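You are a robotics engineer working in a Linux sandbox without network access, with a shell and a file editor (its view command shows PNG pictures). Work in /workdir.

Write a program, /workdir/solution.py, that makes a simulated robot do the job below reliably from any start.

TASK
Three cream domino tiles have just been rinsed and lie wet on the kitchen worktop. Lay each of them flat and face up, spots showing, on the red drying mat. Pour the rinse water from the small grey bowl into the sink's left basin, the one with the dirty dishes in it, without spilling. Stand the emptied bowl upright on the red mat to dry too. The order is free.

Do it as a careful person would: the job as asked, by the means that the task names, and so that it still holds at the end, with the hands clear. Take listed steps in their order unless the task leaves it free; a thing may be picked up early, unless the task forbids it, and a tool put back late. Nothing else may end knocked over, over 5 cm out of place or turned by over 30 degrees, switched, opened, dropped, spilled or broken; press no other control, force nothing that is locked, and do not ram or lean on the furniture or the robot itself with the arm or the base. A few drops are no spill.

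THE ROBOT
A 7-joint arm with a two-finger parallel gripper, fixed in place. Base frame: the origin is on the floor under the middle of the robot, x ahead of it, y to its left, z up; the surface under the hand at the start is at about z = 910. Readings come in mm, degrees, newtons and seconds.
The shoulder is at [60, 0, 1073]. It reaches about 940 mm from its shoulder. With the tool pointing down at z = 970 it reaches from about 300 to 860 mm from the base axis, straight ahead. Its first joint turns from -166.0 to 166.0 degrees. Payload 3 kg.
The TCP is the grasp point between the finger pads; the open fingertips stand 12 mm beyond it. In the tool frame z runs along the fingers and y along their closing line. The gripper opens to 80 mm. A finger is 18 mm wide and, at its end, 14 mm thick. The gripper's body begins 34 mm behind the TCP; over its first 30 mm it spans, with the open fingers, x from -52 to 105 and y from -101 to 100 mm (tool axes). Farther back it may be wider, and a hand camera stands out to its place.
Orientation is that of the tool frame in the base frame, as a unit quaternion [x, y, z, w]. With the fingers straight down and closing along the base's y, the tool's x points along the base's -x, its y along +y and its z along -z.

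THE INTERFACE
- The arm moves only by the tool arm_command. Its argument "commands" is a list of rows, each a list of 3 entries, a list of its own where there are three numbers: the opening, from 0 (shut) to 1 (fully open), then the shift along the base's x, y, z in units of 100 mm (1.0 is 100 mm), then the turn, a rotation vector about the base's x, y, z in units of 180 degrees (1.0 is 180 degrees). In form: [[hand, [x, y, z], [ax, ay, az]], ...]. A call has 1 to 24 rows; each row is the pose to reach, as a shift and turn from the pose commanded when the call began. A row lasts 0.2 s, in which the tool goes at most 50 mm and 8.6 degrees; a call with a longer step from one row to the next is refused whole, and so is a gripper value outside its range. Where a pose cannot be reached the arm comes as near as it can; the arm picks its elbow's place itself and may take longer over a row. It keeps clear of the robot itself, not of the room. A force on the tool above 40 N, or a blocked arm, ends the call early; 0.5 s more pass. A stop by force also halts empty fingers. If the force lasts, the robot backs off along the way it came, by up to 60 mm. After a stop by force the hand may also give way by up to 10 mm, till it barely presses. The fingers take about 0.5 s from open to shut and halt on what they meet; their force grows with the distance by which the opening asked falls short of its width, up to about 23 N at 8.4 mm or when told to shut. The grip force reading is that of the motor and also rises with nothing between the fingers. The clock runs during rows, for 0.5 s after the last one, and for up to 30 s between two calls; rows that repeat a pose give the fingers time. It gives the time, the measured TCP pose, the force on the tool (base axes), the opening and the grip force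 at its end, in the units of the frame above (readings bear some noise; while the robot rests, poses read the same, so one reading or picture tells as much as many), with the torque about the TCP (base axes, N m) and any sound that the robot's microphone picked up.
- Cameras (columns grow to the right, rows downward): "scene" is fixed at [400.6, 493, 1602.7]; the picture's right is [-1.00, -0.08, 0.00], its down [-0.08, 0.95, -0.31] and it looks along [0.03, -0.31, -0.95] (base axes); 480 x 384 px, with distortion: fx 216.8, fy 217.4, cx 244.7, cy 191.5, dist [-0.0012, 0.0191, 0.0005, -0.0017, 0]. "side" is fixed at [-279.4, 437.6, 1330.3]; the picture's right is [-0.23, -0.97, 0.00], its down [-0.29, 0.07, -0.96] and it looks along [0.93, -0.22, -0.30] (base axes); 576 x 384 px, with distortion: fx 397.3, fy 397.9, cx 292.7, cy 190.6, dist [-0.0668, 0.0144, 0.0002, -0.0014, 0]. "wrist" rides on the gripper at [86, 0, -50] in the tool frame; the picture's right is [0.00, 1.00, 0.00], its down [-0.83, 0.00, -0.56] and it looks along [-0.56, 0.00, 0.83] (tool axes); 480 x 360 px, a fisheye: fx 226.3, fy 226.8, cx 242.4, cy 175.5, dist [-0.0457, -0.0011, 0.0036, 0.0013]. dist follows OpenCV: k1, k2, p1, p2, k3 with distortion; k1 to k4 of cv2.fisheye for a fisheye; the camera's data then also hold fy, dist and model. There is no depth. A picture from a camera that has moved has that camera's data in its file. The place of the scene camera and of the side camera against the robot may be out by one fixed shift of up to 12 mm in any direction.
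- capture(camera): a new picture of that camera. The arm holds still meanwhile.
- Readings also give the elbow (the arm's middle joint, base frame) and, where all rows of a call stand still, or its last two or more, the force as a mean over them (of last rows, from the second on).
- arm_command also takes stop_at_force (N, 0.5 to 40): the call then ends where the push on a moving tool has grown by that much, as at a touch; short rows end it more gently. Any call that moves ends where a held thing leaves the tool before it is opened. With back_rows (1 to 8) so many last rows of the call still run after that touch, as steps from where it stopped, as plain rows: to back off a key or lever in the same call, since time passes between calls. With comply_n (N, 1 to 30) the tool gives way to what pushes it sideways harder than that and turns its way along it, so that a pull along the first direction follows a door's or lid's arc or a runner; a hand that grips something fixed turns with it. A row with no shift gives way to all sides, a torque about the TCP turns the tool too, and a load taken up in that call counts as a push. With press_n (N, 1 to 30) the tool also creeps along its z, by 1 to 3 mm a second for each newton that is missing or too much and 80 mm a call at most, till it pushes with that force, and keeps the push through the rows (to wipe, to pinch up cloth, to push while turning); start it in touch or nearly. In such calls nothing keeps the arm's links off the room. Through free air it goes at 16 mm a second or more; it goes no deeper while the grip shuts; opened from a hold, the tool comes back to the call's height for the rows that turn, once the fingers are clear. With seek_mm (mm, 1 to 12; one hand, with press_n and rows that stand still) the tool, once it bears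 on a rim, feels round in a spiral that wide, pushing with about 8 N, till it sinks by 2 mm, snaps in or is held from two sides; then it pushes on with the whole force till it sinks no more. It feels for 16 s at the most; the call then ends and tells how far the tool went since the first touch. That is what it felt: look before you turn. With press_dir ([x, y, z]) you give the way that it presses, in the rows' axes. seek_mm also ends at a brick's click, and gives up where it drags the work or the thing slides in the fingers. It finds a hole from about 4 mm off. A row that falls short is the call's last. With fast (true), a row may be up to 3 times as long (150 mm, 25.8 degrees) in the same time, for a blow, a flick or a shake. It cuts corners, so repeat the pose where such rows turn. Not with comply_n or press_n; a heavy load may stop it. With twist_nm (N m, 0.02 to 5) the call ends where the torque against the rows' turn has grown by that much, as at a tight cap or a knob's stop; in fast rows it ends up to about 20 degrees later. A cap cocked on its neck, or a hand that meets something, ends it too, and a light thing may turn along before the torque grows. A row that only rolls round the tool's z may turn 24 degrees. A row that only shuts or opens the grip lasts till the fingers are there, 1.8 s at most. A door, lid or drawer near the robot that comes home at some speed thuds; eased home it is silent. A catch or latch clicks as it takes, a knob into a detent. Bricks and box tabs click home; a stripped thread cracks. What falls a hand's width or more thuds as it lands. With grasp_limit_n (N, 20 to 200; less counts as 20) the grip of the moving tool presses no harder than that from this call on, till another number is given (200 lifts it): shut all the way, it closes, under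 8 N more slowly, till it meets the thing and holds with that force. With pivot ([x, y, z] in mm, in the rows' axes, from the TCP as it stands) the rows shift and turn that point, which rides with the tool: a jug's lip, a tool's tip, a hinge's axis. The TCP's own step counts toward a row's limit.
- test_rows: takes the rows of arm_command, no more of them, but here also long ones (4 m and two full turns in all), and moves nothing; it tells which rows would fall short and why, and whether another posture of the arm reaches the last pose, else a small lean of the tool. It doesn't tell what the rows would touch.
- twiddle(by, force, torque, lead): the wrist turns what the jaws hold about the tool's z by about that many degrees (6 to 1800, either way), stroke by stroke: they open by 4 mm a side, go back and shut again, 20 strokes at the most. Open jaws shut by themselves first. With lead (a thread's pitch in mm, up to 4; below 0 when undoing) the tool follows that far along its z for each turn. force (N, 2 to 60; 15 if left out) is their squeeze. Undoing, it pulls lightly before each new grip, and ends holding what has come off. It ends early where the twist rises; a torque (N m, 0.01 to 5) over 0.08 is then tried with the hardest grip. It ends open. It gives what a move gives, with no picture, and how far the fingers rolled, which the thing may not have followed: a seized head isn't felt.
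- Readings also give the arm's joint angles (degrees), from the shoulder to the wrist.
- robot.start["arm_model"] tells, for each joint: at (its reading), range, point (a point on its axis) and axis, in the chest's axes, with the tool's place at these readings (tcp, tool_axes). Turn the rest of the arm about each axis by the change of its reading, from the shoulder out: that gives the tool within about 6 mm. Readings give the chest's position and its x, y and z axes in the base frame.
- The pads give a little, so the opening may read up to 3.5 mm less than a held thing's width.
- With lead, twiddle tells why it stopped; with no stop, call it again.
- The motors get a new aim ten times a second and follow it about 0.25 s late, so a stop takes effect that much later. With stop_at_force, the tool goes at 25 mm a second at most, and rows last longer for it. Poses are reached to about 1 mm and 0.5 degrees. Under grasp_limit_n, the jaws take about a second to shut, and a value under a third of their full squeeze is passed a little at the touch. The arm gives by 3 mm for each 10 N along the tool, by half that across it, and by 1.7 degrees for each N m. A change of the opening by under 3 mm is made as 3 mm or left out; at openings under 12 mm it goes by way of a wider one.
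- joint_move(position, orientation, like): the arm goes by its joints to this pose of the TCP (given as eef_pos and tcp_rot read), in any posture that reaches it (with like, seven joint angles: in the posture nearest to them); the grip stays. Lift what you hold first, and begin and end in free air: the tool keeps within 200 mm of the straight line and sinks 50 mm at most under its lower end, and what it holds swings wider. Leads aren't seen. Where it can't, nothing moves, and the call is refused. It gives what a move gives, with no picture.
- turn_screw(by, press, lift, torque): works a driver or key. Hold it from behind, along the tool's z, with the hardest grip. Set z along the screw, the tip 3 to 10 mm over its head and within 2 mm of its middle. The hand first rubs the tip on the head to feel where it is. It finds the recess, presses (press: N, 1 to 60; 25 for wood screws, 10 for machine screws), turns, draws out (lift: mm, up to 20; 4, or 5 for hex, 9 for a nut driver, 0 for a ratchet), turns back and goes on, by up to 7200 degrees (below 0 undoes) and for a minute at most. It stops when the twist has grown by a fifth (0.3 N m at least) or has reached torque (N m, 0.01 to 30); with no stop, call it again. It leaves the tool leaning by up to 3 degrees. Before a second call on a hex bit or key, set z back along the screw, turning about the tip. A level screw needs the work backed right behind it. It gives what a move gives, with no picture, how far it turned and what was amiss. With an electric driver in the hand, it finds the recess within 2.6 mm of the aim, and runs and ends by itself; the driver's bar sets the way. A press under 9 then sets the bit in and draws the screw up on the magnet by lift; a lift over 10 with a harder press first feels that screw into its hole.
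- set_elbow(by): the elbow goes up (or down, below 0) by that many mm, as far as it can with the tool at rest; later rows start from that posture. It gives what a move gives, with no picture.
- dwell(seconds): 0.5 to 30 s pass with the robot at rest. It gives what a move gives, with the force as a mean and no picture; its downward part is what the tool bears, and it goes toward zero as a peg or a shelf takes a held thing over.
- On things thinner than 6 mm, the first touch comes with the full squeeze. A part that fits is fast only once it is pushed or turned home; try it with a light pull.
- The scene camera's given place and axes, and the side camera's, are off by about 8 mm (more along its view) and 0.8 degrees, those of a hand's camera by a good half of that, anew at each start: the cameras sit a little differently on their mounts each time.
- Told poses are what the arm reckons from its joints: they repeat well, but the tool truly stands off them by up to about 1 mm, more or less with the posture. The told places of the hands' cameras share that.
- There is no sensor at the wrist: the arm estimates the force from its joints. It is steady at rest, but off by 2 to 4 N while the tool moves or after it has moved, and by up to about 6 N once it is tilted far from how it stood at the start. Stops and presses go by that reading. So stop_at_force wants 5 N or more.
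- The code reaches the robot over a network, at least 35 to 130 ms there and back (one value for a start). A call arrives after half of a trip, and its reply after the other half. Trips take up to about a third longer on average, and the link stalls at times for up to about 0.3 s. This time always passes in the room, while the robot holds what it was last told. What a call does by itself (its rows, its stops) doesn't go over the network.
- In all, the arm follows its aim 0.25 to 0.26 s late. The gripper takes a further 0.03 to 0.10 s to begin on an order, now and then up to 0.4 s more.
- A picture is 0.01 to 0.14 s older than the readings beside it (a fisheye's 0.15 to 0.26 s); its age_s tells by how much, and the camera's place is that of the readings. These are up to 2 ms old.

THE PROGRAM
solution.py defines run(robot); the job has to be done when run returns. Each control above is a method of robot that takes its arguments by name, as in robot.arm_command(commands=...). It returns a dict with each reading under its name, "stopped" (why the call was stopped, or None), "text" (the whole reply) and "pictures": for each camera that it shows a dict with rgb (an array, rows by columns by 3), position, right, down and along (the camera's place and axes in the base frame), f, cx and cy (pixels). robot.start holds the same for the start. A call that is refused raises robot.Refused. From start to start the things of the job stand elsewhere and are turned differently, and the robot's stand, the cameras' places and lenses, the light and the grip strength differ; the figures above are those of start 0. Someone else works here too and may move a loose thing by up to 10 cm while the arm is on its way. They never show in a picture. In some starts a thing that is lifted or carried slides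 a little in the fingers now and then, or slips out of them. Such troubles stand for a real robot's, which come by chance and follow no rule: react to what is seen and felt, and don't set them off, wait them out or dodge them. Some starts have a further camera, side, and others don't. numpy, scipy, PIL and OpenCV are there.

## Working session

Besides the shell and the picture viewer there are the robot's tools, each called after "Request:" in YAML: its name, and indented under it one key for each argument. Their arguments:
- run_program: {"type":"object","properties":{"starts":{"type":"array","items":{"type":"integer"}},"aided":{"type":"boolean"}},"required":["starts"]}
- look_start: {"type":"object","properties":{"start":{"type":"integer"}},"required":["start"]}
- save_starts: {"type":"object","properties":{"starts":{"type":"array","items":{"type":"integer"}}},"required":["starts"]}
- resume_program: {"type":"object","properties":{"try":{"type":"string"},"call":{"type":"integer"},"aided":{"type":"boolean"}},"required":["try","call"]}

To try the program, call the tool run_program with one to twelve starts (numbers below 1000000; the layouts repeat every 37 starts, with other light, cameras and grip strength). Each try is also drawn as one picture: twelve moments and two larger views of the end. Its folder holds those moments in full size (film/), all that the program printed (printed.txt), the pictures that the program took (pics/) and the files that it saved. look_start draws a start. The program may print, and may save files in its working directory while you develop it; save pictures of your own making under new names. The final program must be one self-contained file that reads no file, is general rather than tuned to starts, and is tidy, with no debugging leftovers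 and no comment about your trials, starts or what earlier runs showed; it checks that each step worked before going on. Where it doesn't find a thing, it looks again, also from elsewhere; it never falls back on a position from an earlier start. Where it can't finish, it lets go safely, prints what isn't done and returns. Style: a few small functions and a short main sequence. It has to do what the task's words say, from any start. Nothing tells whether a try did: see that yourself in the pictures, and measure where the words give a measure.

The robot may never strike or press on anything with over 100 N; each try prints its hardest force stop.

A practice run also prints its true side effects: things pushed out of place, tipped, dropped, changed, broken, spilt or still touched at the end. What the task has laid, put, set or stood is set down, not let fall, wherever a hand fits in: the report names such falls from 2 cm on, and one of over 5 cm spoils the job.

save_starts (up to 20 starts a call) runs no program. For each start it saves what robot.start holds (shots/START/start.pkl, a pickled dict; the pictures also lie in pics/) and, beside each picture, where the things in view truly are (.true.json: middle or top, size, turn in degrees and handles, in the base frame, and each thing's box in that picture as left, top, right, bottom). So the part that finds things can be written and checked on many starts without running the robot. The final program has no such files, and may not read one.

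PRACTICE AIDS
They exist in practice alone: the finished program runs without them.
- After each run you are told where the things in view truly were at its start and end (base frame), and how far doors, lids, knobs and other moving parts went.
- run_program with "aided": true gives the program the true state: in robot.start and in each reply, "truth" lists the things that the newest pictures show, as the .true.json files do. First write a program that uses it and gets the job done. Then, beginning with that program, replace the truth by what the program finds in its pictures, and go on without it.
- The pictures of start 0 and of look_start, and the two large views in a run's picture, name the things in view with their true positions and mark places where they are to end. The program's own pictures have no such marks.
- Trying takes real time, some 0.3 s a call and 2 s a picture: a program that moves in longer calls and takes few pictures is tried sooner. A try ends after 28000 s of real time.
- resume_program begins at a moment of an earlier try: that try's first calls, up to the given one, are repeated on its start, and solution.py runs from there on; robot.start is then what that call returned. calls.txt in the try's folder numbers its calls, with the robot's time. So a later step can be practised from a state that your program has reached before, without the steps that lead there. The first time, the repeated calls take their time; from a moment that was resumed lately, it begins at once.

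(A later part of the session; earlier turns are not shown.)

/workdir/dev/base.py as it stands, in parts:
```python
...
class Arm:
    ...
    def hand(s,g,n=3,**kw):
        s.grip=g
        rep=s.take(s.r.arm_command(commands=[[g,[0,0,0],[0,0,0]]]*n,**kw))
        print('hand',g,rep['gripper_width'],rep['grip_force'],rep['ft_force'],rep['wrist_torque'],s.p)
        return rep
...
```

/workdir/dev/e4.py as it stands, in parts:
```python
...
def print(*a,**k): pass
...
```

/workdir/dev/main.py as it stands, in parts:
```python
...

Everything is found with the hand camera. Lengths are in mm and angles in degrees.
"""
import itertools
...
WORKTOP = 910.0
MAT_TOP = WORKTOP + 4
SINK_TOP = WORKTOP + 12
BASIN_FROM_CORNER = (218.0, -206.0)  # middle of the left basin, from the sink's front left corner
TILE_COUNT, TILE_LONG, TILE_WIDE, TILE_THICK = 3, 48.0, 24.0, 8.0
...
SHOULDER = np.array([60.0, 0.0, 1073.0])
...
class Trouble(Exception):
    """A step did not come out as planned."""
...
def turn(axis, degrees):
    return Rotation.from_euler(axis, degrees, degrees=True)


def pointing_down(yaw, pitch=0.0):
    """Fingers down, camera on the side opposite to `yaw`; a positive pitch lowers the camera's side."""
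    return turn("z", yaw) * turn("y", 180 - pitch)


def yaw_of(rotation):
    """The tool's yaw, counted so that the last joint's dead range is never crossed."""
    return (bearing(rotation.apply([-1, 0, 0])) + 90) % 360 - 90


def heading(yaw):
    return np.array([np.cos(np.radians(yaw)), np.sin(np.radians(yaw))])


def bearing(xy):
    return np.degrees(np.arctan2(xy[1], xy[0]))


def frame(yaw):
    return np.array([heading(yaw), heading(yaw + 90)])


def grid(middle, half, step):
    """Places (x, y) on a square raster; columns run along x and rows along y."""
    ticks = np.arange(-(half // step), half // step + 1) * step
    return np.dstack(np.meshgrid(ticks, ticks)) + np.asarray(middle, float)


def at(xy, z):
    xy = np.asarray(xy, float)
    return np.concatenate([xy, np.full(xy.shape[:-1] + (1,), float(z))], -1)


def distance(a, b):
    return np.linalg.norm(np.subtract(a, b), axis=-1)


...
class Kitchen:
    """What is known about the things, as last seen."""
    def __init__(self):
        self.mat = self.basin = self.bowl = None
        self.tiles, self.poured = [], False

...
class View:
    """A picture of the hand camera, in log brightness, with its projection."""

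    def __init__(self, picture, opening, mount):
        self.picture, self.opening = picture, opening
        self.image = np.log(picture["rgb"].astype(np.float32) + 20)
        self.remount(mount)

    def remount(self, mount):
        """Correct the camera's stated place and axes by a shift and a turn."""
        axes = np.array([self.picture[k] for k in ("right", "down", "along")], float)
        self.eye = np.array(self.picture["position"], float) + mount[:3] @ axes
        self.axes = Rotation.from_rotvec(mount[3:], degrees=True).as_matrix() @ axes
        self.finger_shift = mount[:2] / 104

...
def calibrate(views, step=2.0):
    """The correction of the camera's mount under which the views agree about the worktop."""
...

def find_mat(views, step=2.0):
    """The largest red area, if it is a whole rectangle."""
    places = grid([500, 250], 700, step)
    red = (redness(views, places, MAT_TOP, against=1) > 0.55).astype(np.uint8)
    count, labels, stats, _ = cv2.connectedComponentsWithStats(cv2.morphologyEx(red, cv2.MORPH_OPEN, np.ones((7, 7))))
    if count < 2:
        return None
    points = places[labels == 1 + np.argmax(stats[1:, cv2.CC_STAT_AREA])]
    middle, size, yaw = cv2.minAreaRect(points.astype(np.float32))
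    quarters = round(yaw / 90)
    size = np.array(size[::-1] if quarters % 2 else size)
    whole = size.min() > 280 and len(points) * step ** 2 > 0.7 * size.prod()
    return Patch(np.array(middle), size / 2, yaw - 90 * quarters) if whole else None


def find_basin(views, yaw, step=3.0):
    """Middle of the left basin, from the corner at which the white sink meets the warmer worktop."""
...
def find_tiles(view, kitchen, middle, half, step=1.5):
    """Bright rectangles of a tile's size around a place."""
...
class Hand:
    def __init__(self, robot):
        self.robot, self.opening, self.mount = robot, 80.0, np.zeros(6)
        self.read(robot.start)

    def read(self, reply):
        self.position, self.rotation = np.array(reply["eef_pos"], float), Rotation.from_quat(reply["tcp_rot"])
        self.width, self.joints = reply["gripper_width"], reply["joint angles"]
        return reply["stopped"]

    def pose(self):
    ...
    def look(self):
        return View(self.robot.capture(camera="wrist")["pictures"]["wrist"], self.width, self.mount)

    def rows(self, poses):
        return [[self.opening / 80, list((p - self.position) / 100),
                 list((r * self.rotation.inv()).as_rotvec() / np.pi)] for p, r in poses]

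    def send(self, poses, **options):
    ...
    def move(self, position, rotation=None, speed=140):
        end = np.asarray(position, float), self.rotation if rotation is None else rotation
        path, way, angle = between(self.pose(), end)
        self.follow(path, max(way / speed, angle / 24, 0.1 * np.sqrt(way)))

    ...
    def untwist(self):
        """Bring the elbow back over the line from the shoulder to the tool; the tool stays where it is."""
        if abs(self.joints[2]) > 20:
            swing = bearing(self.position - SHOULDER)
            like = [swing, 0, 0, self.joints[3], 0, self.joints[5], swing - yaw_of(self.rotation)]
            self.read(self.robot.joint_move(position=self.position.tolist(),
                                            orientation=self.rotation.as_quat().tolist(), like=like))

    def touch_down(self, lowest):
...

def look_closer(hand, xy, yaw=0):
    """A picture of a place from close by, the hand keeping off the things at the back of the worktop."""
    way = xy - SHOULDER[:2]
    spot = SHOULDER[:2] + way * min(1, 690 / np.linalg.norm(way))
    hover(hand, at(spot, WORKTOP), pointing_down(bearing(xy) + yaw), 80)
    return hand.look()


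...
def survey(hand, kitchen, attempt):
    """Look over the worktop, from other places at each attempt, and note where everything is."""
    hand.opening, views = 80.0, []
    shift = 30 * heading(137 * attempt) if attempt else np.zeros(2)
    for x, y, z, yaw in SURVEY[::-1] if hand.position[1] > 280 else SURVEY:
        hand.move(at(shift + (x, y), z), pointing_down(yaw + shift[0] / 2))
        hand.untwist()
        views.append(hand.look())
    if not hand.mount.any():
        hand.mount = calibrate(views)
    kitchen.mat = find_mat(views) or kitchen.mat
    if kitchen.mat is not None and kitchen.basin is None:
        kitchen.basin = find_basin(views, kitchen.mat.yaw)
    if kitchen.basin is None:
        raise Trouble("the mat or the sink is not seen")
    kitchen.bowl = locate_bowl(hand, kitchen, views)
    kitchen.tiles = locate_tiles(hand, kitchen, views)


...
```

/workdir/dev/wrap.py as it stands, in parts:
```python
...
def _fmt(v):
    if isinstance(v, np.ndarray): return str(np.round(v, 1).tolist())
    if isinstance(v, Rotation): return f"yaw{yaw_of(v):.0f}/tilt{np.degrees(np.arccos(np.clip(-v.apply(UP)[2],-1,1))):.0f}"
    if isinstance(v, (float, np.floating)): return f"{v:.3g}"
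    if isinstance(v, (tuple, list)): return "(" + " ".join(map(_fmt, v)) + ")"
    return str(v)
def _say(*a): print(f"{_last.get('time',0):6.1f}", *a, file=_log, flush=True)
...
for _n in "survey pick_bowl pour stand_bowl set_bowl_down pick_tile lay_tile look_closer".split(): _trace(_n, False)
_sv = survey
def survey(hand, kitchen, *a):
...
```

View /workdir/runs/014_start33/film.png

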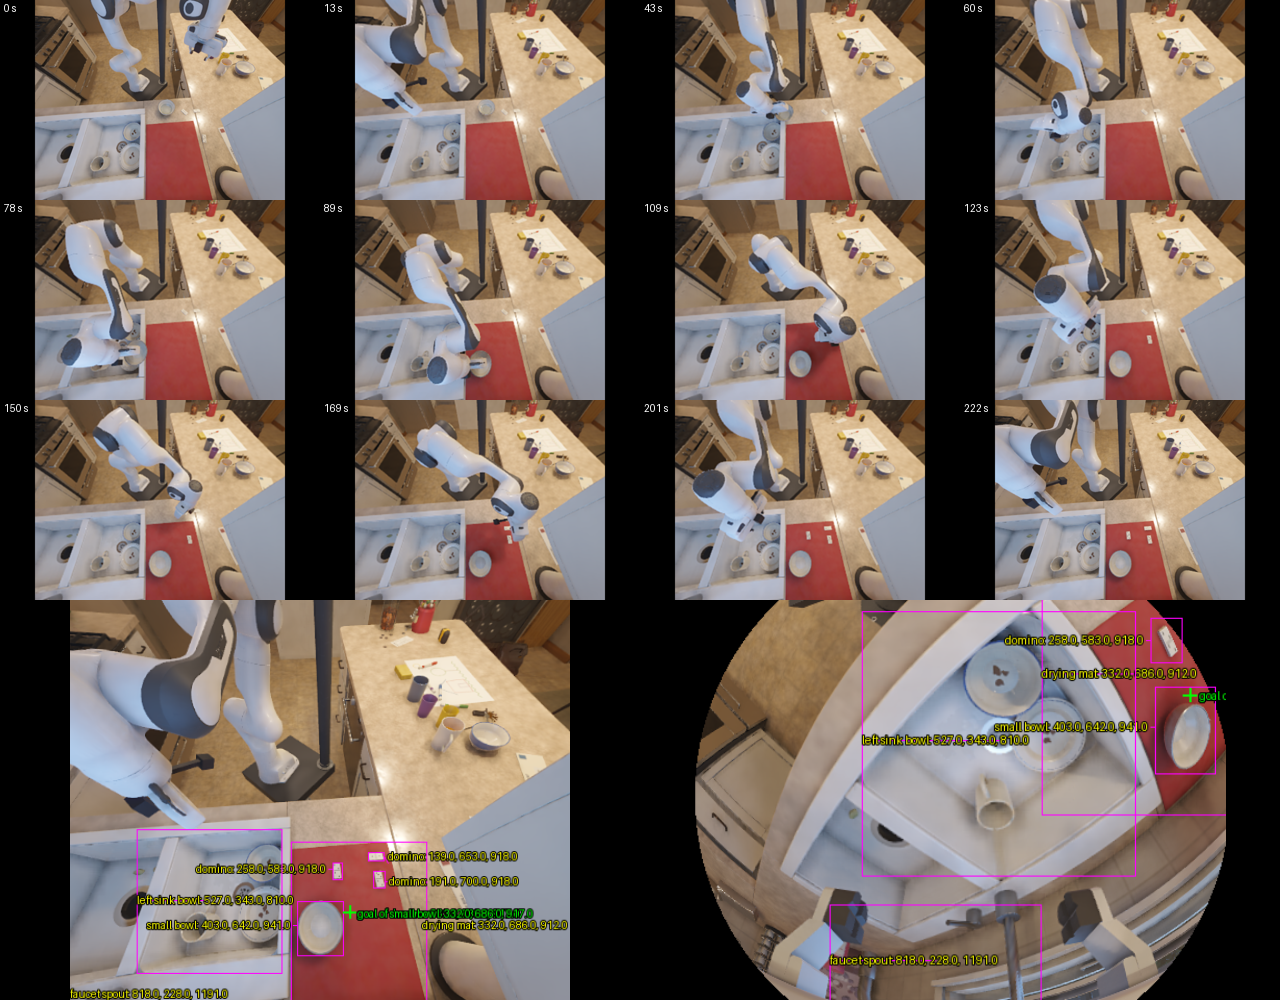

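```bash
cd /workdir; cat runs/014_start33/calls.txt | cut -c1-110 | awk 'NR>=60 && NR<=160' | grep -v test_rows | head -90; cat runs/014_start33/pics/066_wrist.json
```

```text
60 106.9 s arm_command
62 108.8 s arm_command
63 110.0 s arm_command
64 112.7 s arm_command
65 114.0 s arm_command
66 115.8 s arm_command
67 115.8 s capture
68 117.3 s arm_command
69 119.5 s arm_command
70 120.8 s joint_move
71 120.9 s capture
72 123.4 s arm_command
73 123.5 s capture
74 127.0 s arm_command
75 127.0 s capture
76 129.8 s arm_command
77 129.8 s capture
78 132.6 s arm_command
79 134.4 s joint_move
80 134.4 s capture
82 143.9 s arm_command
83 147.2 s arm_command
84 147.2 s capture
85 149.6 s arm_command
86 149.7 s capture
87 151.2 s arm_command
88 153.3 s arm_command
89 154.4 s arm_command
90 155.8 s arm_command
91 157.1 s arm_command
93 160.2 s arm_command
94 161.4 s arm_command
95 164.1 s arm_command
96 165.4 s arm_command
97 167.1 s arm_command
98 167.2 s capture
100 168.8 s arm_command
101 170.9 s arm_command
102 171.0 s capture
103 173.3 s arm_command
104 173.3 s capture
105 174.9 s arm_command
106 177.1 s arm_command
107 178.2 s arm_command
108 179.6 s arm_command
109 180.9 s arm_command
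111 185.6 s arm_command
112 186.7 s arm_command
113 189.4 s arm_command
114 190.7 s arm_command
115 192.5 s arm_command
116 192.5 s capture
117 194.2 s arm_command
118 196.3 s arm_command
119 198.1 s joint_move
120 198.1 s capture
121 200.7 s arm_command
122 200.7 s capture
123 204.3 s arm_command
124 205.8 s joint_move
125 205.9 s capture
126 208.6 s arm_command
127 208.7 s capture
128 211.4 s arm_command
129 213.1 s joint_move
130 213.2 s capture
131 222.3 s arm_command
{"position": [49.3, 715.5, 1085.0], "right": [-0.5541, 0.8324, -0.001], "down": [0.6847, 0.4565, 0.5681], "along": [0.4734, 0.3141, -0.823], "f": 226.3, "cx": 242.4, "cy": 175.5, "fy": 226.8, "dist": [-0.0457, -0.0011, 0.0036, 0.0013], "model": "fisheye", "age_s": 0.202}
```

```bash
cd /workdir; ls; ls dev; ls shots | head -60; cat dev/endpics.py; cat dev/mont.py
```

```text
dev
pics
runs
shots
solution.py
start0
summ.py
base.py
e1.py
e2.py
e3.py
e4.py
endpics.py
fixes.pkl
geo.py
inject.py
lg.sh
main.py
main_final1.py
main_v2.py
mont.py
moved.py
see.py
seeb.py
slipstat.py
stats.py
t_b.py
t_b2.py
t_cal.py
t_h.py
t_reach.py
t_t.py
v.png
vis.py
wrap.py
0
1
10
11
12
13
14
15
16
17
18
19
2
3
4
5
6
7
8
9
import sys,glob,json,cv2,numpy as np
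cells=[]
for d in sorted(sum((glob.glob(f'/workdir/runs/{a}') for a in sys.argv[1:]),[]),key=lambda s:int(s.split('start')[1])):
    fs=[f for f in sorted(glob.glob(d+'/pics/*wrist*.png'))]
    J=[json.load(open(f[:-4]+'.json')) for f in fs]
    P=np.array([j['position'] for j in J]); A=np.array([j['along'] for j in J])
    # the tipped view is the one looking most nearly level; the set-down view follows the last carry view
    k=int(np.argmax(A[:,2])); b=next(i for i in range(k+2,len(fs)) if P[i,2]>P[k+1,2]+20)
    low=[i for i in range(b+1,len(fs)) if P[i,2]<1110 and (lambda im:(im[...,2]>1.7*im[...,1]).mean())(cv2.imread(fs[i]).astype(float)[60:260,120:360])>0.6]
    a=cv2.resize(cv2.imread(fs[b])[60:330,190:460],(200,200),interpolation=cv2.INTER_AREA)
    # last laid tile view plus the others
    t=cv2.resize(cv2.imread(fs[low[-1]])[60:330,40:440],(296,200),interpolation=cv2.INTER_AREA)
    c=np.hstack([a,t]); cv2.putText(c,d.split('start')[1],(4,20),0,0.7,(0,255,255),2); cells.append(c)
while len(cells)%3: cells.append(np.zeros_like(cells[0]))
cv2.imwrite('/workdir/dev/v.png',np.vstack([np.hstack(cells[i:i+3]) for i in range(0,len(cells),3)]))
import sys,cv2,numpy as np
# mont.py out cols scale files...
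out,cols,sc=sys.argv[1],int(sys.argv[2]),float(sys.argv[3])
ims=[]
for f in sys.argv[4:]:
    im=cv2.resize(cv2.imread(f),None,fx=sc,fy=sc,interpolation=cv2.INTER_CUBIC if sc>1 else cv2.INTER_AREA)
    cv2.putText(im,f.split('/')[-1][:-4],(3,14),0,0.5,(0,255,255),1); ims.append(im)
h=max(i.shape[0] for i in ims); w=max(i.shape[1] for i in ims)
M=np.zeros((h*((len(ims)+cols-1)//cols),w*cols,3),np.uint8)
for k,i in enumerate(ims): M[k//cols*h:k//cols*h+i.shape[0],k%cols*w:k%cols*w+i.shape[1]]=i
cv2.imwrite(out,M)
```

```bash
cd /workdir; ls runs/014_start33/pics/*wrist.png | xargs -n1 basename | tr '\n' ' '; P=runs/014_start33/pics; python3 dev/mont.py dev/v.png 3 1 $P/066_wrist.png $P/068_wrist.png $P/083_wrist.png $P/106_wrist.png $P/124_wrist.png $P/140_wrist.png; head -62 runs/014_start33/calls.txt | tr '\n' ';'
```

```text
000_wrist.png 002_wrist.png 005_wrist.png 007_wrist.png 010_wrist.png 013_wrist.png 016_wrist.png 018_wrist.png 020_wrist.png 022_wrist.png 025_wrist.png 027_wrist.png 029_wrist.png 032_wrist.png 034_wrist.png 037_wrist.png 044_wrist.png 047_wrist.png 049_wrist.png 052_wrist.png 054_wrist.png 062_wrist.png 066_wrist.png 068_wrist.png 083_wrist.png 087_wrist.png 090_wrist.png 092_wrist.png 094_wrist.png 098_wrist.png 103_wrist.png 106_wrist.png 119_wrist.png 124_wrist.png 126_wrist.png 140_wrist.png 144_wrist.png 147_wrist.png 150_wrist.png 152_wrist.png 156_wrist.png 1 3.7 s arm_command;2 3.8 s capture;3 6.3 s arm_command;4 6.4 s capture;5 9.9 s arm_command;6 9.9 s capture;7 12.7 s arm_command;8 12.7 s capture;9 15.5 s arm_command;10 17.2 s joint_move;11 17.2 s capture;12 29.3 s arm_command;13 29.3 s capture;14 30.5 s arm_command;15 30.6 s capture;16 32.5 s arm_command;17 32.6 s capture;18 33.8 s arm_command;19 33.8 s capture;20 35.6 s arm_command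;21 35.6 s capture;22 37.0 s arm_command;23 37.0 s capture;24 39.4 s arm_command;25 39.5 s capture;26 43.1 s arm_command;27 43.2 s capture;28 46.8 s arm_command;29 46.9 s capture;30 50.5 s arm_command;31 50.6 s capture;32 54.6 s arm_command;33 59.8 s arm_command;34 63.5 s arm_command;35 65.8 s arm_command;36 65.9 s capture;37 71.4 s arm_command;38 71.4 s capture;39 74.9 s arm_command;40 74.9 s capture;41 78.3 s arm_command;42 78.3 s capture;43 81.8 s arm_command;44 81.8 s capture;45 83.8 s arm_command;46 87.1 s arm_command;47 89.3 s arm_command;48 90.7 s arm_command;49 93.2 s arm_command;50 93.2 s capture;51 93.3 s test_rows;52 96.9 s arm_command;53 96.9 s capture;54 99.3 s arm_command;55 99.3 s capture;56 100.9 s arm_command;57 103.1 s arm_command;58 104.2 s arm_command;59 105.6 s arm_command;60 106.9 s arm_command;61 107.1 s test_rows;62 108.8 s arm_command;
```

View /workdir/dev/v.png

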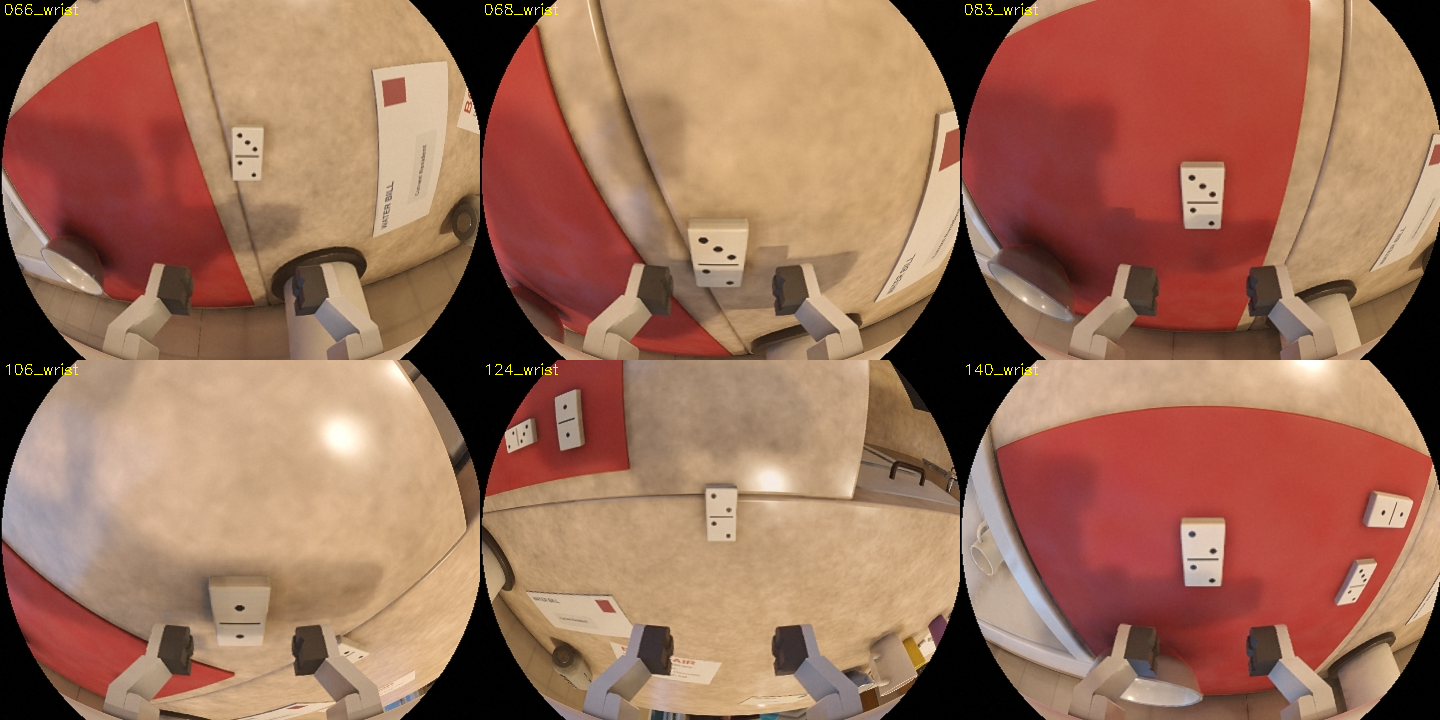

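```bash
cd /workdir/dev; cat > t33.py <<'E'
import json,glob,numpy as np,cv2,sys
from main import *
def load(f,opening=80,mount=np.zeros(6)):
    j=json.load(open(f[:-4]+'.json')); j['rgb']=cv2.imread(f)[...,::-1].copy(); return View(j,opening,mount)
P='/workdir/runs/014_start33/pics/'
vs=[load(P+f'{n:03d}_wrist.png') for n in (2,5,7,10,13)]
m=calibrate(vs); print('mount',m.round(2))
k=Kitchen(); k.mat=find_mat(vs); print(k.mat); k.basin=find_basin(vs,k.mat.yaw); print(k.basin)
for n,xy in ((83,(191,700)),(119,(139,653)),(140,(258,583))):
    v=load(P+f'{n:03d}_wrist.png',40,m)
    print(n,[(t.xy.round(1).tolist(),round(t.yaw),round(float(t.outline),2),round(float(t.spots),2)) for t in find_tiles(v,k,np.array(xy),150)][:5])
for ns in ((87,90,92,94,98),(144,147,150,152,156)):
    vs=[load(P+f'{n:03d}_wrist.png',80,m) for n in ns]
    print(find_mat(vs))
    for v in vs: print([(t.xy.round(1).tolist(),round(t.yaw),round(float(t.outline),2),round(float(t.spots),2)) for t in find_tiles(v,k,k.mat.xy-(250,-170),420) if t.spots>0.6])
E
python3 t33.py
```

```text
mount [ 0.79 -9.42 15.94  0.16 -0.05  0.03]
Patch(xy=array([329.50003052, 681.50006104]), half=array([205.76806641, 161.22033691]), yaw=45.0)
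[521.00862197 341.53257531]
83 [([185.2, 696.8], 45, 0.4, 0.73), ([40.8, 852.8], 100, 0.17, 0.21), ([295.5, 688.5], 100, 0.11, 0.15)]
119 [([189.9, 693.2], 45, 0.4, 0.73), ([140.7, 648.6], 135, 0.39, 0.81), ([-3.6, 629.4], 135, 0.29, 0.85), ([212.2, 698.7], 170, 0.17, 0.28), ([117.9, 579.3], 70, 0.12, 0.16)]
140 [([252.7, 579.3], 45, 0.4, 0.73), ([139.6, 645.8], 135, 0.39, 0.79), ([188.9, 691.2], 45, 0.37, 0.77), ([412.3, 510.8], 90, 0.18, 0.33), ([383.3, 487.8], 70, 0.14, 0.36)]
Patch(xy=array([329.50003052, 681.50006104]), half=array([205.76806641, 162.634552  ]), yaw=45.0)
[([187.5, 696.2], 45, 0.39, 0.89), ([-10.5, 629.5], 135, 0.3, 0.89)]
[([192.3, 693.5], 44, 0.36, 0.62), ([57.7, 565.4], 85, 0.25, 0.79)]
[([189.6, 695.8], 45, 0.38, 0.89), ([56.5, 567.3], 84, 0.3, 0.89)]
[]
[]
Patch(xy=array([329.14202881, 681.7923584 ]), half=array([161.49261475, 206.28977966]), yaw=-44.78700256347656)
[([255.2, 580.7], 45, 0.39, 0.88), ([137.8, 649.5], 135, 0.39, 0.87), ([189.0, 696.3], 45, 0.38, 0.86)]
[([258.8, 576.4], 44, 0.37, 0.66)]
[([255.6, 579.7], 45, 0.39, 0.88), ([137.7, 648.5], 134, 0.38, 0.75), ([189.0, 695.4], 45, 0.37, 0.77)]
[]
[]
```

```bash
cd /workdir; cat > dev/t_starts.py <<'E'
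import json,glob,numpy as np
seen={}
for d in sorted(glob.glob('runs/*_start*')):
    n=int(d.split('start')[1])
    if n in seen: continue
    try: s=json.load(open(d+'/pics/000_scene.json')); w=json.load(open(d+'/pics/000_wrist.json'))
    except Exception as e: continue
    seen[n]=d
    b=lambda v:round(float(np.degrees(np.arctan2(v[1],v[0]))))
    if n<37 or n%37 in (1,10): print(n,'scene',np.round(s['position']).astype(int).tolist(),'right',b(s['right']),'along',np.round(s['along'],2).tolist(),'f',round(s['f']),'| wrist',np.round(w['position']).astype(int).tolist(),b(w['along']), 'side' if glob.glob(d+'/pics/000_side.json') else '')
E
python3 dev/t_starts.py
```

```text
0 scene [401, 493, 1603] right -175 along [0.03, -0.31, -0.95] f 217 | wrist [205, 389, 1268] 0 side
1 scene [227, -635, 1609] right -26 along [0.32, 0.66, -0.68] f 199 | wrist [122, 520, 1271] 0 side
2 scene [399, -485, 1607] right 3 along [-0.04, 0.66, -0.75] f 193 | wrist [248, 362, 1274] 0 side
3 scene [400, 634, 1448] right -178 along [0.02, -0.7, -0.71] f 196 | wrist [235, 249, 1296] 0 side
4 scene [226, -485, 1608] right -23 along [0.28, 0.67, -0.69] f 244 | wrist [69, 477, 1294] 0 side
5 scene [401, 490, 1604] right -175 along [0.04, -0.45, -0.89] f 163 | wrist [303, -45, 1263] 0 side
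10 scene [64, 490, 1450] right -125 along [0.63, -0.44, -0.64] f 180 | wrist [286, -53, 1328] 0 side
11 scene [398, -485, 1607] right 7 along [-0.08, 0.67, -0.74] f 184 | wrist [201, 268, 1256] 0 side
14 scene [225, -636, 1607] right -20 along [0.22, 0.61, -0.76] f 222 | wrist [358, 30, 1252] 0 side
15 scene [225, 640, 1445] right -155 along [0.22, -0.47, -0.86] f 183 | wrist [79, 533, 1273] 0 side
19 scene [398, -634, 1609] right 6 along [-0.08, 0.73, -0.68] f 242 | wrist [322, 211, 1238] 0 side
6 scene [228, -634, 1611] right -25 along [0.34, 0.73, -0.59] f 247 | wrist [404, 197, 1240] 0 side
7 scene [398, 639, 1605] right 169 along [-0.1, -0.51, -0.86] f 240 | wrist [271, 284, 1317] 0 side
9 scene [397, 643, 1603] right 154 along [-0.15, -0.31, -0.94] f 162 | wrist [-9, 397, 1336] 0 side
8 scene [223, -631, 1452] right -10 along [0.15, 0.83, -0.53] f 197 | wrist [362, 51, 1264] 0 side
12 scene [222, -484, 1608] right -9 along [0.11, 0.69, -0.71] f 205 | wrist [430, 86, 1325] 0 side
13 scene [57, -632, 1613] right -22 along [0.33, 0.81, -0.48] f 212 | wrist [307, 189, 1283] 0 side
16 scene [65, 644, 1608] right -113 along [0.65, -0.28, -0.71] f 245 | wrist [349, 48, 1333] 0 side
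17 scene [224, -485, 1608] right -14 along [0.16, 0.66, -0.73] f 225 | wrist [321, -2, 1337] 0 side
18 scene [396, 494, 1603] right 147 along [-0.17, -0.26, -0.95] f 214 | wrist [152, 301, 1340] 0 side
38 scene [65, 646, 1608] right -105 along [0.68, -0.19, -0.71] f 192 | wrist [312, 30, 1295] 0 side
47 scene [63, 491, 1608] right -125 along [0.56, -0.39, -0.73] f 208 | wrist [372, 315, 1331] 0 side
84 scene [228, 490, 1606] right -144 along [0.34, -0.46, -0.82] f 230 | wrist [450, -11, 1270] 0 side
121 scene [406, 637, 1606] right -156 along [0.25, -0.57, -0.78] f 191 | wrist [159, 502, 1282] 0 side
75 scene [60, 638, 1608] right -141 along [0.44, -0.55, -0.71] f 246 | wrist [370, 65, 1293] 0 side
20 scene [393, -636, 1608] right 27 along [-0.33, 0.65, -0.69] f 183 | wrist [447, 148, 1336] 0 side
21 scene [401, 641, 1603] right -173 along [0.05, -0.38, -0.92] f 209 | wrist [187, 303, 1328] 0 side
22 scene [58, -636, 1609] right -30 along [0.38, 0.64, -0.67] f 244 | wrist [323, 335, 1233] 0 side
23 scene [56, -484, 1609] right -21 along [0.26, 0.69, -0.67] f 242 | wrist [192, 353, 1323] 0 side
24 scene [400, 642, 1443] right 176 along [-0.02, -0.36, -0.93] f 161 | wrist [169, 473, 1312] 0 side
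25 scene [401, 639, 1445] right -175 along [0.05, -0.5, -0.87] f 161 | wrist [342, -106, 1244] 0 side
26 scene [52, -482, 1450] right -5 along [0.07, 0.78, -0.62] f 185 | wrist [431, -70, 1310] 0 side
27 scene [409, 641, 1446] right -136 along [0.41, -0.42, -0.81] f 162 | wrist [230, 319, 1242] 0 side
28 scene [65, -491, 1610] right -58 along [0.65, 0.41, -0.64] f 210 | wrist [226, 362, 1251] 0 side
29 scene [394, -486, 1607] right 22 along [-0.25, 0.61, -0.75] f 199 | wrist [54, 380, 1260] 0 side
30 scene [65, -491, 1610] right -59 along [0.65, 0.39, -0.65] f 189 | wrist [383, 279, 1278] 0 side
31 scene [402, 634, 1448] right -174 along [0.07, -0.69, -0.72] f 195 | wrist [458, 86, 1280] 0 side
32 scene [63, 638, 1450] right -134 along [0.57, -0.56, -0.61] f 206 | wrist [175, 327, 1326] 0 side
33 scene [392, 643, 1604] right 130 along [-0.38, -0.32, -0.87] f 195 | wrist [-223, 466, 1279] 0 side
34 scene [397, 639, 1445] right 167 along [-0.11, -0.5, -0.86] f 175 | wrist [177, 290, 1243] 0 side
35 scene [234, 643, 1608] right -117 along [0.63, -0.33, -0.7] f 178 | wrist [360, 211, 1271] 0 side
36 scene [402, -485, 1608] right -9 along [0.11, 0.68, -0.72] f 185 | wrist [43, 454, 1242] 0 side
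```

```bash
cd /workdir; python3 - <<'E'
import json,glob
for n in range(20):
    t=json.load(open(glob.glob(f'shots/{n}/**/*scene.true.json',recursive=True)[0]))
    t=t if isinstance(t,list) else t.get('things',t)
    print(n,[(round(x['centre'][0]),round(x['centre'][1]),round(x['yaw'])) for x in t if 'mat' in x['name'] and 'centre' in x],end='; ')
E
F=""; for n in 0 3 7 12 18 21 24 27 30 33 35 36; do F="$F $(ls runs/*_start$n/pics/000_scene.png | head -1)"; done; python3 dev/mont.py dev/v.png 4 0.7 $F
```

```text
0 [(770, 300, 180)]; 1 [(770, 300, -180)]; 2 [(770, 300, 180)]; 3 [(720, 300, 180)]; 4 [(720, 300, 180)]; 5 [(720, 350, -180)]; 6 [(720, 350, -180)]; 7 [(770, 250, -180)]; 8 [(720, 300, -180)]; 9 [(670, 450, 180)]; 10 [(770, 350, -180)]; 11 [(670, 300, 180)]; 12 [(720, 300, 180)]; 13 [(720, 350, -180)]; 14 [(670, 250, 180)]; 15 [(720, 300, 180)]; 16 [(720, 300, -180)]; 17 [(720, 300, 180)]; 18 [(720, 350, 180)]; 19 [(720, 300, 180)]; 
```

View /workdir/dev/v.png

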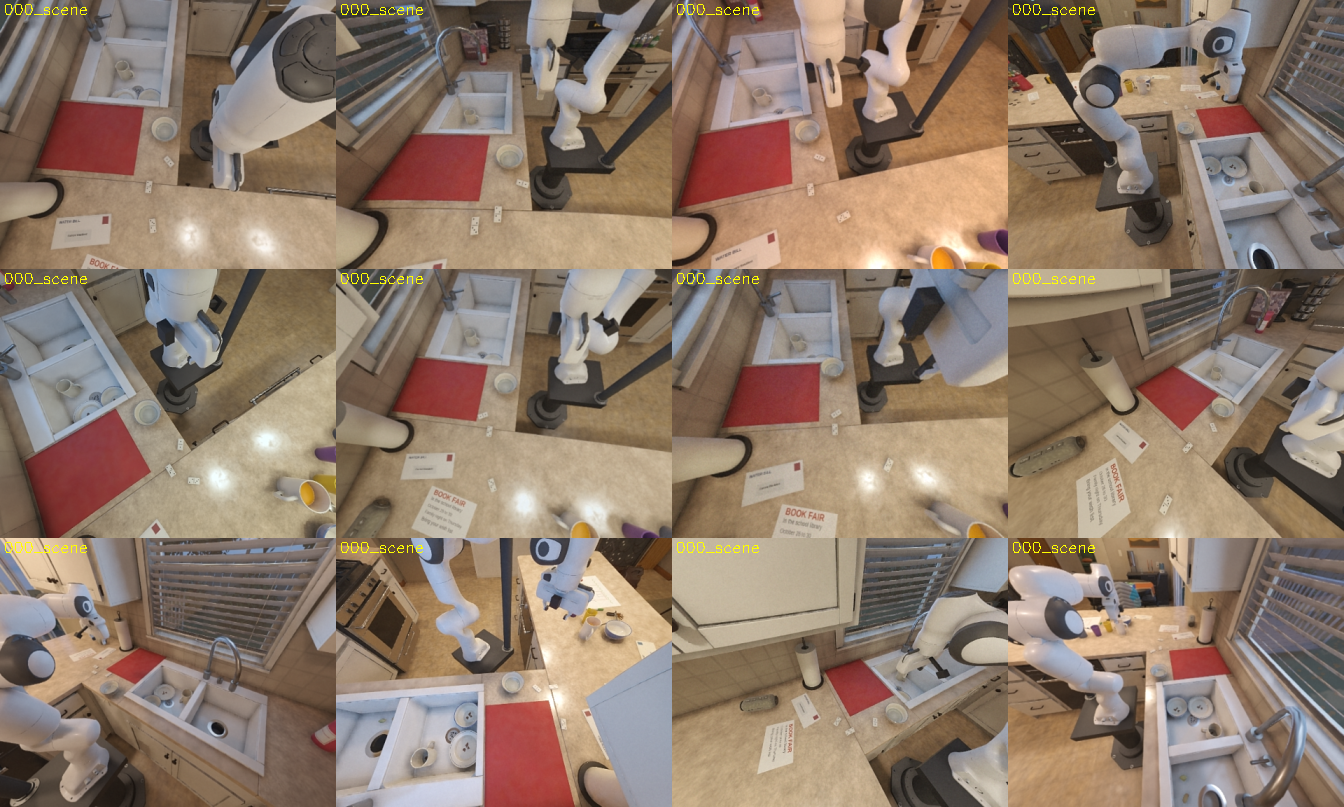

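```bash
cd /workdir/dev
python3 - <<'E'
s=open('main.py').read()
def rep(a,b):
    global s
    assert s.count(a)==1,(s.count(a),a)
    s=s.replace(a,b)
rep('''Everything is found with the hand camera. Lengths are in mm and angles in degrees.
''','''Everything is found with the hand camera. Lengths are in mm and angles in degrees. Places are given in the base
frame, turned about the shoulder so that x runs from the worktop's front edge to its back.
''')
rep('''def frame(yaw):
''','''def swung(position, degrees):
    """A position turned about the upright axis through the shoulder."""
    return SHOULDER + turn("z", degrees).apply(position - SHOULDER)


def frame(yaw):
''')
rep('''def find_mat(views, step=2.0):
    """The largest red area, if it is a whole rectangle."""
    places = grid([500, 250], 700, step)
''','''def find_mat(views, around, half, step=2.0):
    """The largest red area around a place, if it is a whole rectangle."""
    places = grid(around, half, step)
''')
rep('''    whole = size.min() > 280 and len(points) * step ** 2 > 0.7 * size.prod()
''','''    whole = np.abs(np.sort(size) - MAT_SIZE).max() < 40 and len(points) * step ** 2 > 0.7 * size.prod()
''')
rep('''SINK_TOP = WORKTOP + 12
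''','''MAT_SIZE = (330.0, 420.0)  # its length runs from the worktop's front to its back
SINK_TOP = WORKTOP + 12
''')
rep('''        self.robot, self.opening, self.mount = robot, 80.0, np.zeros(6)
        self.read(robot.start)

    def read(self, reply):
        self.position, self.rotation = np.array(reply["eef_pos"], float), Rotation.from_quat(reply["tcp_rot"])
        self.width, self.joints = reply["gripper_width"], reply["joint angles"]
        return reply["stopped"]
''','''        self.robot, self.opening, self.mount, self.frame_yaw = robot, 80.0, np.zeros(6), 0.0
        self.read(robot.start)

    def read(self, reply):
        self.position = swung(reply["eef_pos"], -self.frame_yaw)
        self.rotation = turn("z", -self.frame_yaw) * Rotation.from_quat(reply["tcp_rot"])
        self.reply, self.width = reply, reply["gripper_width"]
        return reply["stopped"]

    def turn_frame(self, degrees):
        self.frame_yaw += degrees
        self.read(self.reply)
''')
rep('''        return View(self.robot.capture(camera="wrist")["pictures"]["wrist"], self.width, self.mount)
''','''        picture = self.robot.capture(camera="wrist")["pictures"]["wrist"]
        axes = turn("z", -self.frame_yaw).apply([picture[k] for k in ("right", "down", "along")])
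        return View(picture, swung(picture["position"], -self.frame_yaw), axes, self.width, self.mount)
''')
rep('''    def __init__(self, picture, opening, mount):
        self.picture, self.opening = picture, opening
''','''    def __init__(self, picture, eye, axes, opening, mount):
        self.picture, self.stated, self.opening = picture, (eye, axes), opening
''')
rep('''        axes = np.array([self.picture[k] for k in ("right", "down", "along")], float)
        self.eye = np.array(self.picture["position"], float) + mount[:3] @ axes
''','''        eye, axes = self.stated
        self.eye = eye + mount[:3] @ axes
''')
rep('''        return [[self.opening / 80, list((p - self.position) / 100),
                 list((r * self.rotation.inv()).as_rotvec() / np.pi)] for p, r in poses]
''','''        in_base = turn("z", self.frame_yaw).apply
        return [[self.opening / 80, list(in_base(p - self.position) / 100),
                 list(in_base((r * self.rotation.inv()).as_rotvec()) / np.pi)] for p, r in poses]
''')
rep('''        if abs(self.joints[2]) > 20:
            swing = bearing(self.position - SHOULDER)
            like = [swing, 0, 0, self.joints[3], 0, self.joints[5], swing - yaw_of(self.rotation)]
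            self.read(self.robot.joint_move(position=self.position.tolist(),
                                            orientation=self.rotation.as_quat().tolist(), like=like))
''','''        joints, swing = self.reply["joint angles"], bearing(self.position - SHOULDER)
        if abs(joints[2]) > 20:
            like = [swing + self.frame_yaw, 0, 0, joints[3], 0, joints[5], swing - yaw_of(self.rotation)]
            self.read(self.robot.joint_move(position=self.reply["eef_pos"], orientation=self.reply["tcp_rot"], like=like))
''')
rep('''def look_closer(hand, xy, yaw=0):
''','''def line_up(hand):
    """Look about, from high up and close to the robot, till the whole mat is seen; turn the frame along its length."""
    views = []
    for swing in (30, 55, 80, 105, 55, 5, -20, -45, -70):
        hand.move(at(SHOULDER[:2] + 440 * heading(swing), 1200), pointing_down(swing))
        views.append(hand.look())
        mat = find_mat(views, SHOULDER[:2], 1200, step=3.0)
        if mat is not None:
            yaw = mat.yaw + 90 * (mat.half[1] > mat.half[0])
            return hand.turn_frame((yaw - bearing(mat.xy) + 90) % 180 - 90 + bearing(mat.xy))
    raise Trouble("the mat is not seen")


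def look_closer(hand, xy, yaw=0):
''')
rep('''    hand.opening, views = 80.0, []
    shift''','''    hand.opening, views = 80.0, []
    if kitchen.mat is None:
        line_up(hand)
    shift''')
rep('kitchen.mat = find_mat(views) or kitchen.mat','kitchen.mat = find_mat(views, (500, 250), 700) or kitchen.mat')
open('main.py','w').write(s)
E
cat > t_mat.py <<'E'
import json,glob,numpy as np,cv2,sys
import main
from main import *
def load(f,opening=80,mount=np.zeros(6)):
    j=json.load(open(f[:-4]+'.json')); j['rgb']=cv2.imread(f)[...,::-1].copy(); return View(j,np.array(j['position']),np.array([j[k] for k in('right','down','along')]),opening,mount)
if __name__=='__main__':
  main.MAT_SIZE=np.array(main.MAT_SIZE)
  for d in sorted(glob.glob('/workdir/runs/01[2-4]_start*'))+sorted(glob.glob('/workdir/runs/00[89]_start*'))+sorted(glob.glob('/workdir/runs/010_start*')):
    fs=sorted(glob.glob(d+'/pics/*wrist.png'))[1:6]
    vs=[load(f) for f in fs]
    one=[v for v in vs if distance(v.eye,(334,260,1250))<15]
    if not one: continue
    m1=find_mat(one,SHOULDER[:2],1200,3.0); m5=find_mat(vs,(500,250),700)
    f=lambda m: None if m is None else f"{(2*m.half).round().astype(int).tolist()} {m.yaw:.1f}"
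    print(d.split('start')[1],f(m1),'|',f(m5),end=';  ')
E
python3 t_mat.py
```

```text
121 [420, 327] 0.0 | [419, 327] 0.4;  75 [402, 318] 0.0 | [404, 324] -0.4;  20 [410, 322] -0.7 | [414, 328] -0.8;  21 [402, 312] 0.0 | [404, 322] 0.0;  22 [424, 330] -0.9 | [430, 332] 0.0;  23 [423, 330] 0.0 | [426, 328] 0.0;  24 [405, 318] 0.0 | [404, 320] 0.0;  25 [414, 322] -0.8 | [422, 324] 0.0;  26 [411, 320] -0.7 | [418, 324] 0.0;  27 [411, 324] 0.0 | [414, 324] 0.0;  28 [426, 327] 0.0 | [424, 332] 0.0;  29 [403, 317] -0.6 | [402, 336] 0.0;  30 [420, 327] 0.0 | [420, 326] 0.0;  31 [417, 327] 0.0 | [420, 334] 0.0;  32 [399, 318] 0.0 | [402, 330] 0.0;  33 None | [436, 337] 44.8;  34 [417, 321] 0.0 | [428, 326] 0.0;  35 [399, 312] 0.0 | [400, 326] -0.0;  36 [408, 321] 0.0 | [412, 328] -0.4;  12 [408, 318] 0.0 | [408, 326] 0.0;  13 [408, 321] 0.0 | [409, 320] -0.3;  14 [408, 318] 0.0 | [408, 330] 0.0;  15 [407, 316] 0.5 | [418, 324] 0.0;  16 [420, 327] 0.0 | [422, 332] -0.0;  17 [408, 321] 0.0 | [408, 326] 0.0;  18 [413, 324] 0.8 | [413, 321] 0.5;  37 [396, 315] 0.0 | [400, 336] 0.0;  38 [414, 324] 0.0 | [416, 326] 0.0;  41 [405, 315] 0.0 | [406, 326] -0.0;  46 [405, 315] 0.0 | [420, 328] -0.0;  47 [408, 318] 0.0 | [410, 322] 0.0;  39 [405, 318] 0.0 | [406, 327] -0.5;  40 [399, 315] 0.0 | [400, 320] 0.0;  42 [405, 318] 0.0 | [414, 316] 0.0;  43 [408, 315] 0.0 | [408, 326] 0.0;  44 [414, 324] 0.0 | [420, 328] 0.0;  45 [410, 319] -0.5 | [410, 327] -0.4;  48 [405, 315] 0.0 | [414, 338] 0.0;  52 [420, 324] 0.0 | [430, 330] 0.0;  56 [425, 330] 0.5 | [429, 331] 0.6;  83 [405, 318] -0.0 | [414, 324] 0.0;  
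```

```bash
cd /workdir/dev; python3 - <<'E'
s=open('main.py').read()
s=s.replace("(30, 55, 80, 105, 55, 5, -20, -45, -70)","(30, 75, -15, -60, 20, 110)").replace("MAT_SIZE).max() < 40","MAT_SIZE).max() < 45")
s=s.replace('''            self.read(self.robot.joint_move(position=self.reply["eef_pos"], orientation=self.reply["tcp_rot"], like=like))
''','''            position, orientation = self.reply["eef_pos"], self.reply["tcp_rot"]
            self.read(self.robot.joint_move(position=position, orientation=orientation, like=like))
''')
open('main.py','w').write(s)
w=open('wrap.py').read()
w=w.replace('''_sv = survey''','''_lu = line_up
def line_up(hand):
    _lu(hand); _say("   frame_yaw", _fmt(hand.frame_yaw))
_sv = survey''')
open('wrap.py','w').write(w)
E
awk 'length>120' main.py; cat main.py wrap.py > ../solution.py; cat lg.sh
```

```text
#!/bin/bash
# lg.sh run pattern before after : compact log
grep -v "fit_bowl\|find_mat\|find_basin" /workdir/runs/$1/dev.txt | sed -e 's/arm_command //' -e 's/the force on the tool changed.*/force/' -e "s/{'out of reach[^}]*}/OOR/" | { if [ -z "$T" ]; then grep -v capture | sed -e 's/ [ds]\[[0-9].*//'; else cat; fi; } | awk -v a=$2 -v b=$3 '$1>=a && $1<=b' | cut -c1-${W:-150}
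```

Request:
run_program:
  starts: [33,70,107,49]
  aided: true

```text
start 33: the program ran to its end; ended at 201 s after 119 calls; force stops 0; side effects: none; picture: runs/015_start33/film.png
truly, at the start (base frame, mm): domino middle [54.0, 569.0, 914.0], turned -6.0 degrees; drying mat middle [332.0, 686.0, 912.0], turned -135.0 degrees; domino middle [-12.0, 632.0, 914.0], turned -135.0 degrees; domino middle [123.0, 768.0, 914.0], turned 123.0 degrees; small bowl middle [126.0, 457.0, 937.0], turned 156.0 degrees; left sink bowl middle [527.0, 343.0, 810.0], turned -45.0 degrees; juice jug middle [-462.0, 603.0, 970.0], turned 25.0 degrees
truly, at the end (base frame, mm): domino middle [138.0, 652.0, 918.0], turned 45.0 degrees; drying mat middle [332.0, 686.0, 912.0], turned -135.0 degrees; domino middle [254.0, 581.0, 918.0], turned 135.0 degrees; domino middle [185.0, 698.0, 918.0], turned 135.0 degrees; small bowl middle [397.0, 636.0, 941.0], turned 150.0 degrees; left sink bowl middle [527.0, 343.0, 810.0], turned -45.0 degrees
truly, parts that move: faucet spout turns from -50 (shut) to 50 (open) degrees: 41 at the start, 41 to 41 on the way, 41 at the end; container cupboard drawer slides from 0 (shut) to 420 (open) mm: 0 at the start, 0 to 0 on the way, 0 at the end; disposal switch turns from -25 (shut) to 25 (open) degrees: -25 at the start, -25 to -25 on the way, -25 at the end; faucet lever turns from 0 (shut) to 30 (open) degrees: -0 at the start, -0 to -0 on the way, -0 at the end
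Done.

start 70: the program ran to its end; ended at 212 s after 118 calls; force stops 0; side effects: none; picture: runs/015_start70/film.png
truly, at the start (base frame, mm): domino middle [54.0, 569.0, 914.0], turned -6.0 degrees; drying mat middle [332.0, 686.0, 912.0], turned -135.0 degrees; domino middle [-12.0, 632.0, 914.0], turned -135.0 degrees; domino middle [123.0, 768.0, 914.0], turned 123.0 degrees; small bowl middle [126.0, 457.0, 937.0], turned 156.0 degrees; left sink bowl middle [527.0, 343.0, 810.0], turned -45.0 degrees
truly, at the end (base frame, mm): domino middle [142.0, 652.0, 918.0], turned 45.0 degrees; drying mat middle [332.0, 686.0, 912.0], turned -135.0 degrees; domino middle [258.0, 582.0, 918.0], turned 135.0 degrees; domino middle [188.0, 700.0, 918.0], turned 134.0 degrees; small bowl middle [397.0, 637.0, 941.0], turned 150.0 degrees; left sink bowl middle [527.0, 343.0, 810.0], turned -45.0 degrees; disposal switch middle [40.0, 450.0, 767.0], turned to -25.0 degrees (shut -25.0, open 25.0)
truly, parts that move: faucet spout turns from -50 (shut) to 50 (open) degrees: 41 at the start, 41 to 41 on the way, 41 at the end; disposal switch turns from -25 (shut) to 25 (open) degrees: -25 at the start, -25 to -25 on the way, -25 at the end; container cupboard drawer slides from 0 (shut) to 420 (open) mm: 0 at the start, 0 to 0 on the way, 0 at the end; faucet lever turns from 0 (shut) to 30 (open) degrees: -0 at the start, -0 to -0 on the way, -0 at the end; speaker louder key slides from 0 (shut) to 2 (open) mm: -0 at the start, -0 to -0 on the way, -0 at the end; speaker quieter key slides from 0 (shut) to 2 (open) mm: -0 at the start, -0 to -0 on the way, -0 at the end
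Done.

start 107: the program ran to its end; ended at 195 s after 117 calls; force stops 0; side effects: none; picture: runs/015_start107/film.png
truly, at the start (base frame, mm): domino middle [54.0, 569.0, 914.0], turned -6.0 degrees; drying mat middle [332.0, 686.0, 912.0], turned -135.0 degrees; domino middle [-12.0, 632.0, 914.0], turned -135.0 degrees; domino middle [123.0, 768.0, 914.0], turned 123.0 degrees; small bowl middle [126.0, 457.0, 937.0], turned 156.0 degrees; left sink bowl middle [527.0, 343.0, 810.0], turned -45.0 degrees
truly, at the end (base frame, mm): domino middle [139.0, 653.0, 918.0], turned 45.0 degrees; drying mat middle [332.0, 686.0, 912.0], turned -135.0 degrees; domino middle [255.0, 582.0, 918.0], turned 135.0 degrees; domino middle [186.0, 699.0, 918.0], turned 136.0 degrees; small bowl middle [398.0, 636.0, 941.0], turned 152.0 degrees; left sink bowl middle [527.0, 343.0, 810.0], turned -45.0 degrees; disposal switch middle [40.0, 450.0, 767.0], turned to -25.0 degrees (shut -25.0, open 25.0)
truly, parts that move: faucet spout turns from -50 (shut) to 50 (open) degrees: 41 at the start, 41 to 41 on the way, 41 at the end; disposal switch turns from -25 (shut) to 25 (open) degrees: -25 at the start, -25 to -25 on the way, -25 at the end; container cupboard drawer slides from 0 (shut) to 420 (open) mm: 0 at the start, 0 to 0 on the way, 0 at the end; faucet lever turns from 0 (shut) to 30 (open) degrees: -0 at the start, -0 to -0 on the way, -0 at the end; speaker louder key slides from 0 (shut) to 2 (open) mm: -0 at the start, -0 to -0 on the way, -0 at the end
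Done.

start 49: the program ran to its end; ended at 297 s after 170 calls; force stops 0; side effects: none; picture: runs/015_start49/film.png
truly, at the start (base frame, mm): domino middle [472.0, 391.0, 914.0], turned -158.0 degrees; drying mat middle [720.0, 300.0, 912.0], turned -180.0 degrees; domino middle [439.0, 505.0, 914.0], turned -180.0 degrees; domino middle [275.0, 600.0, 914.0], turned -143.0 degrees; small bowl middle [379.0, 207.0, 937.0], turned 109.0 degrees; left sink bowl middle [615.0, -80.0, 810.0], turned -90.0 degrees
truly, at the end (base frame, mm): domino middle [628.0, 413.0, 918.0], turned 179.0 degrees; drying mat middle [720.0, 300.0, 912.0], turned 180.0 degrees; domino middle [562.0, 413.0, 918.0], turned 179.0 degrees; domino middle [562.0, 313.0, 918.0], turned 90.0 degrees; small bowl middle [728.0, 216.0, 941.0], turned 105.0 degrees; left sink bowl middle [615.0, -80.0, 810.0], turned -90.0 degrees; disposal switch middle [347.0, 340.0, 767.0], turned to -25.0 degrees (shut -25.0, open 25.0)
truly, parts that move: disposal switch turns from -25 (shut) to 25 (open) degrees: -25 at the start, -25 to -25 on the way, -25 at the end; faucet spout turns from -50 (shut) to 50 (open) degrees: 41 at the start, 41 to 41 on the way, 41 at the end; faucet lever turns from 0 (shut) to 30 (open) degrees: -0 at the start, -0 to -0 on the way, -0 at the end; container cupboard drawer slides from 0 (shut) to 420 (open) mm: 0 at the start, 0 to 0 on the way, 0 at the end
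Looking again: a move was stopped in row 7: the held thing left the tool; the commanded pose is now the measured one
Looking again: a move was stopped in row 9: the held thing left the tool; the commanded pose is now the measured one
Done.
```

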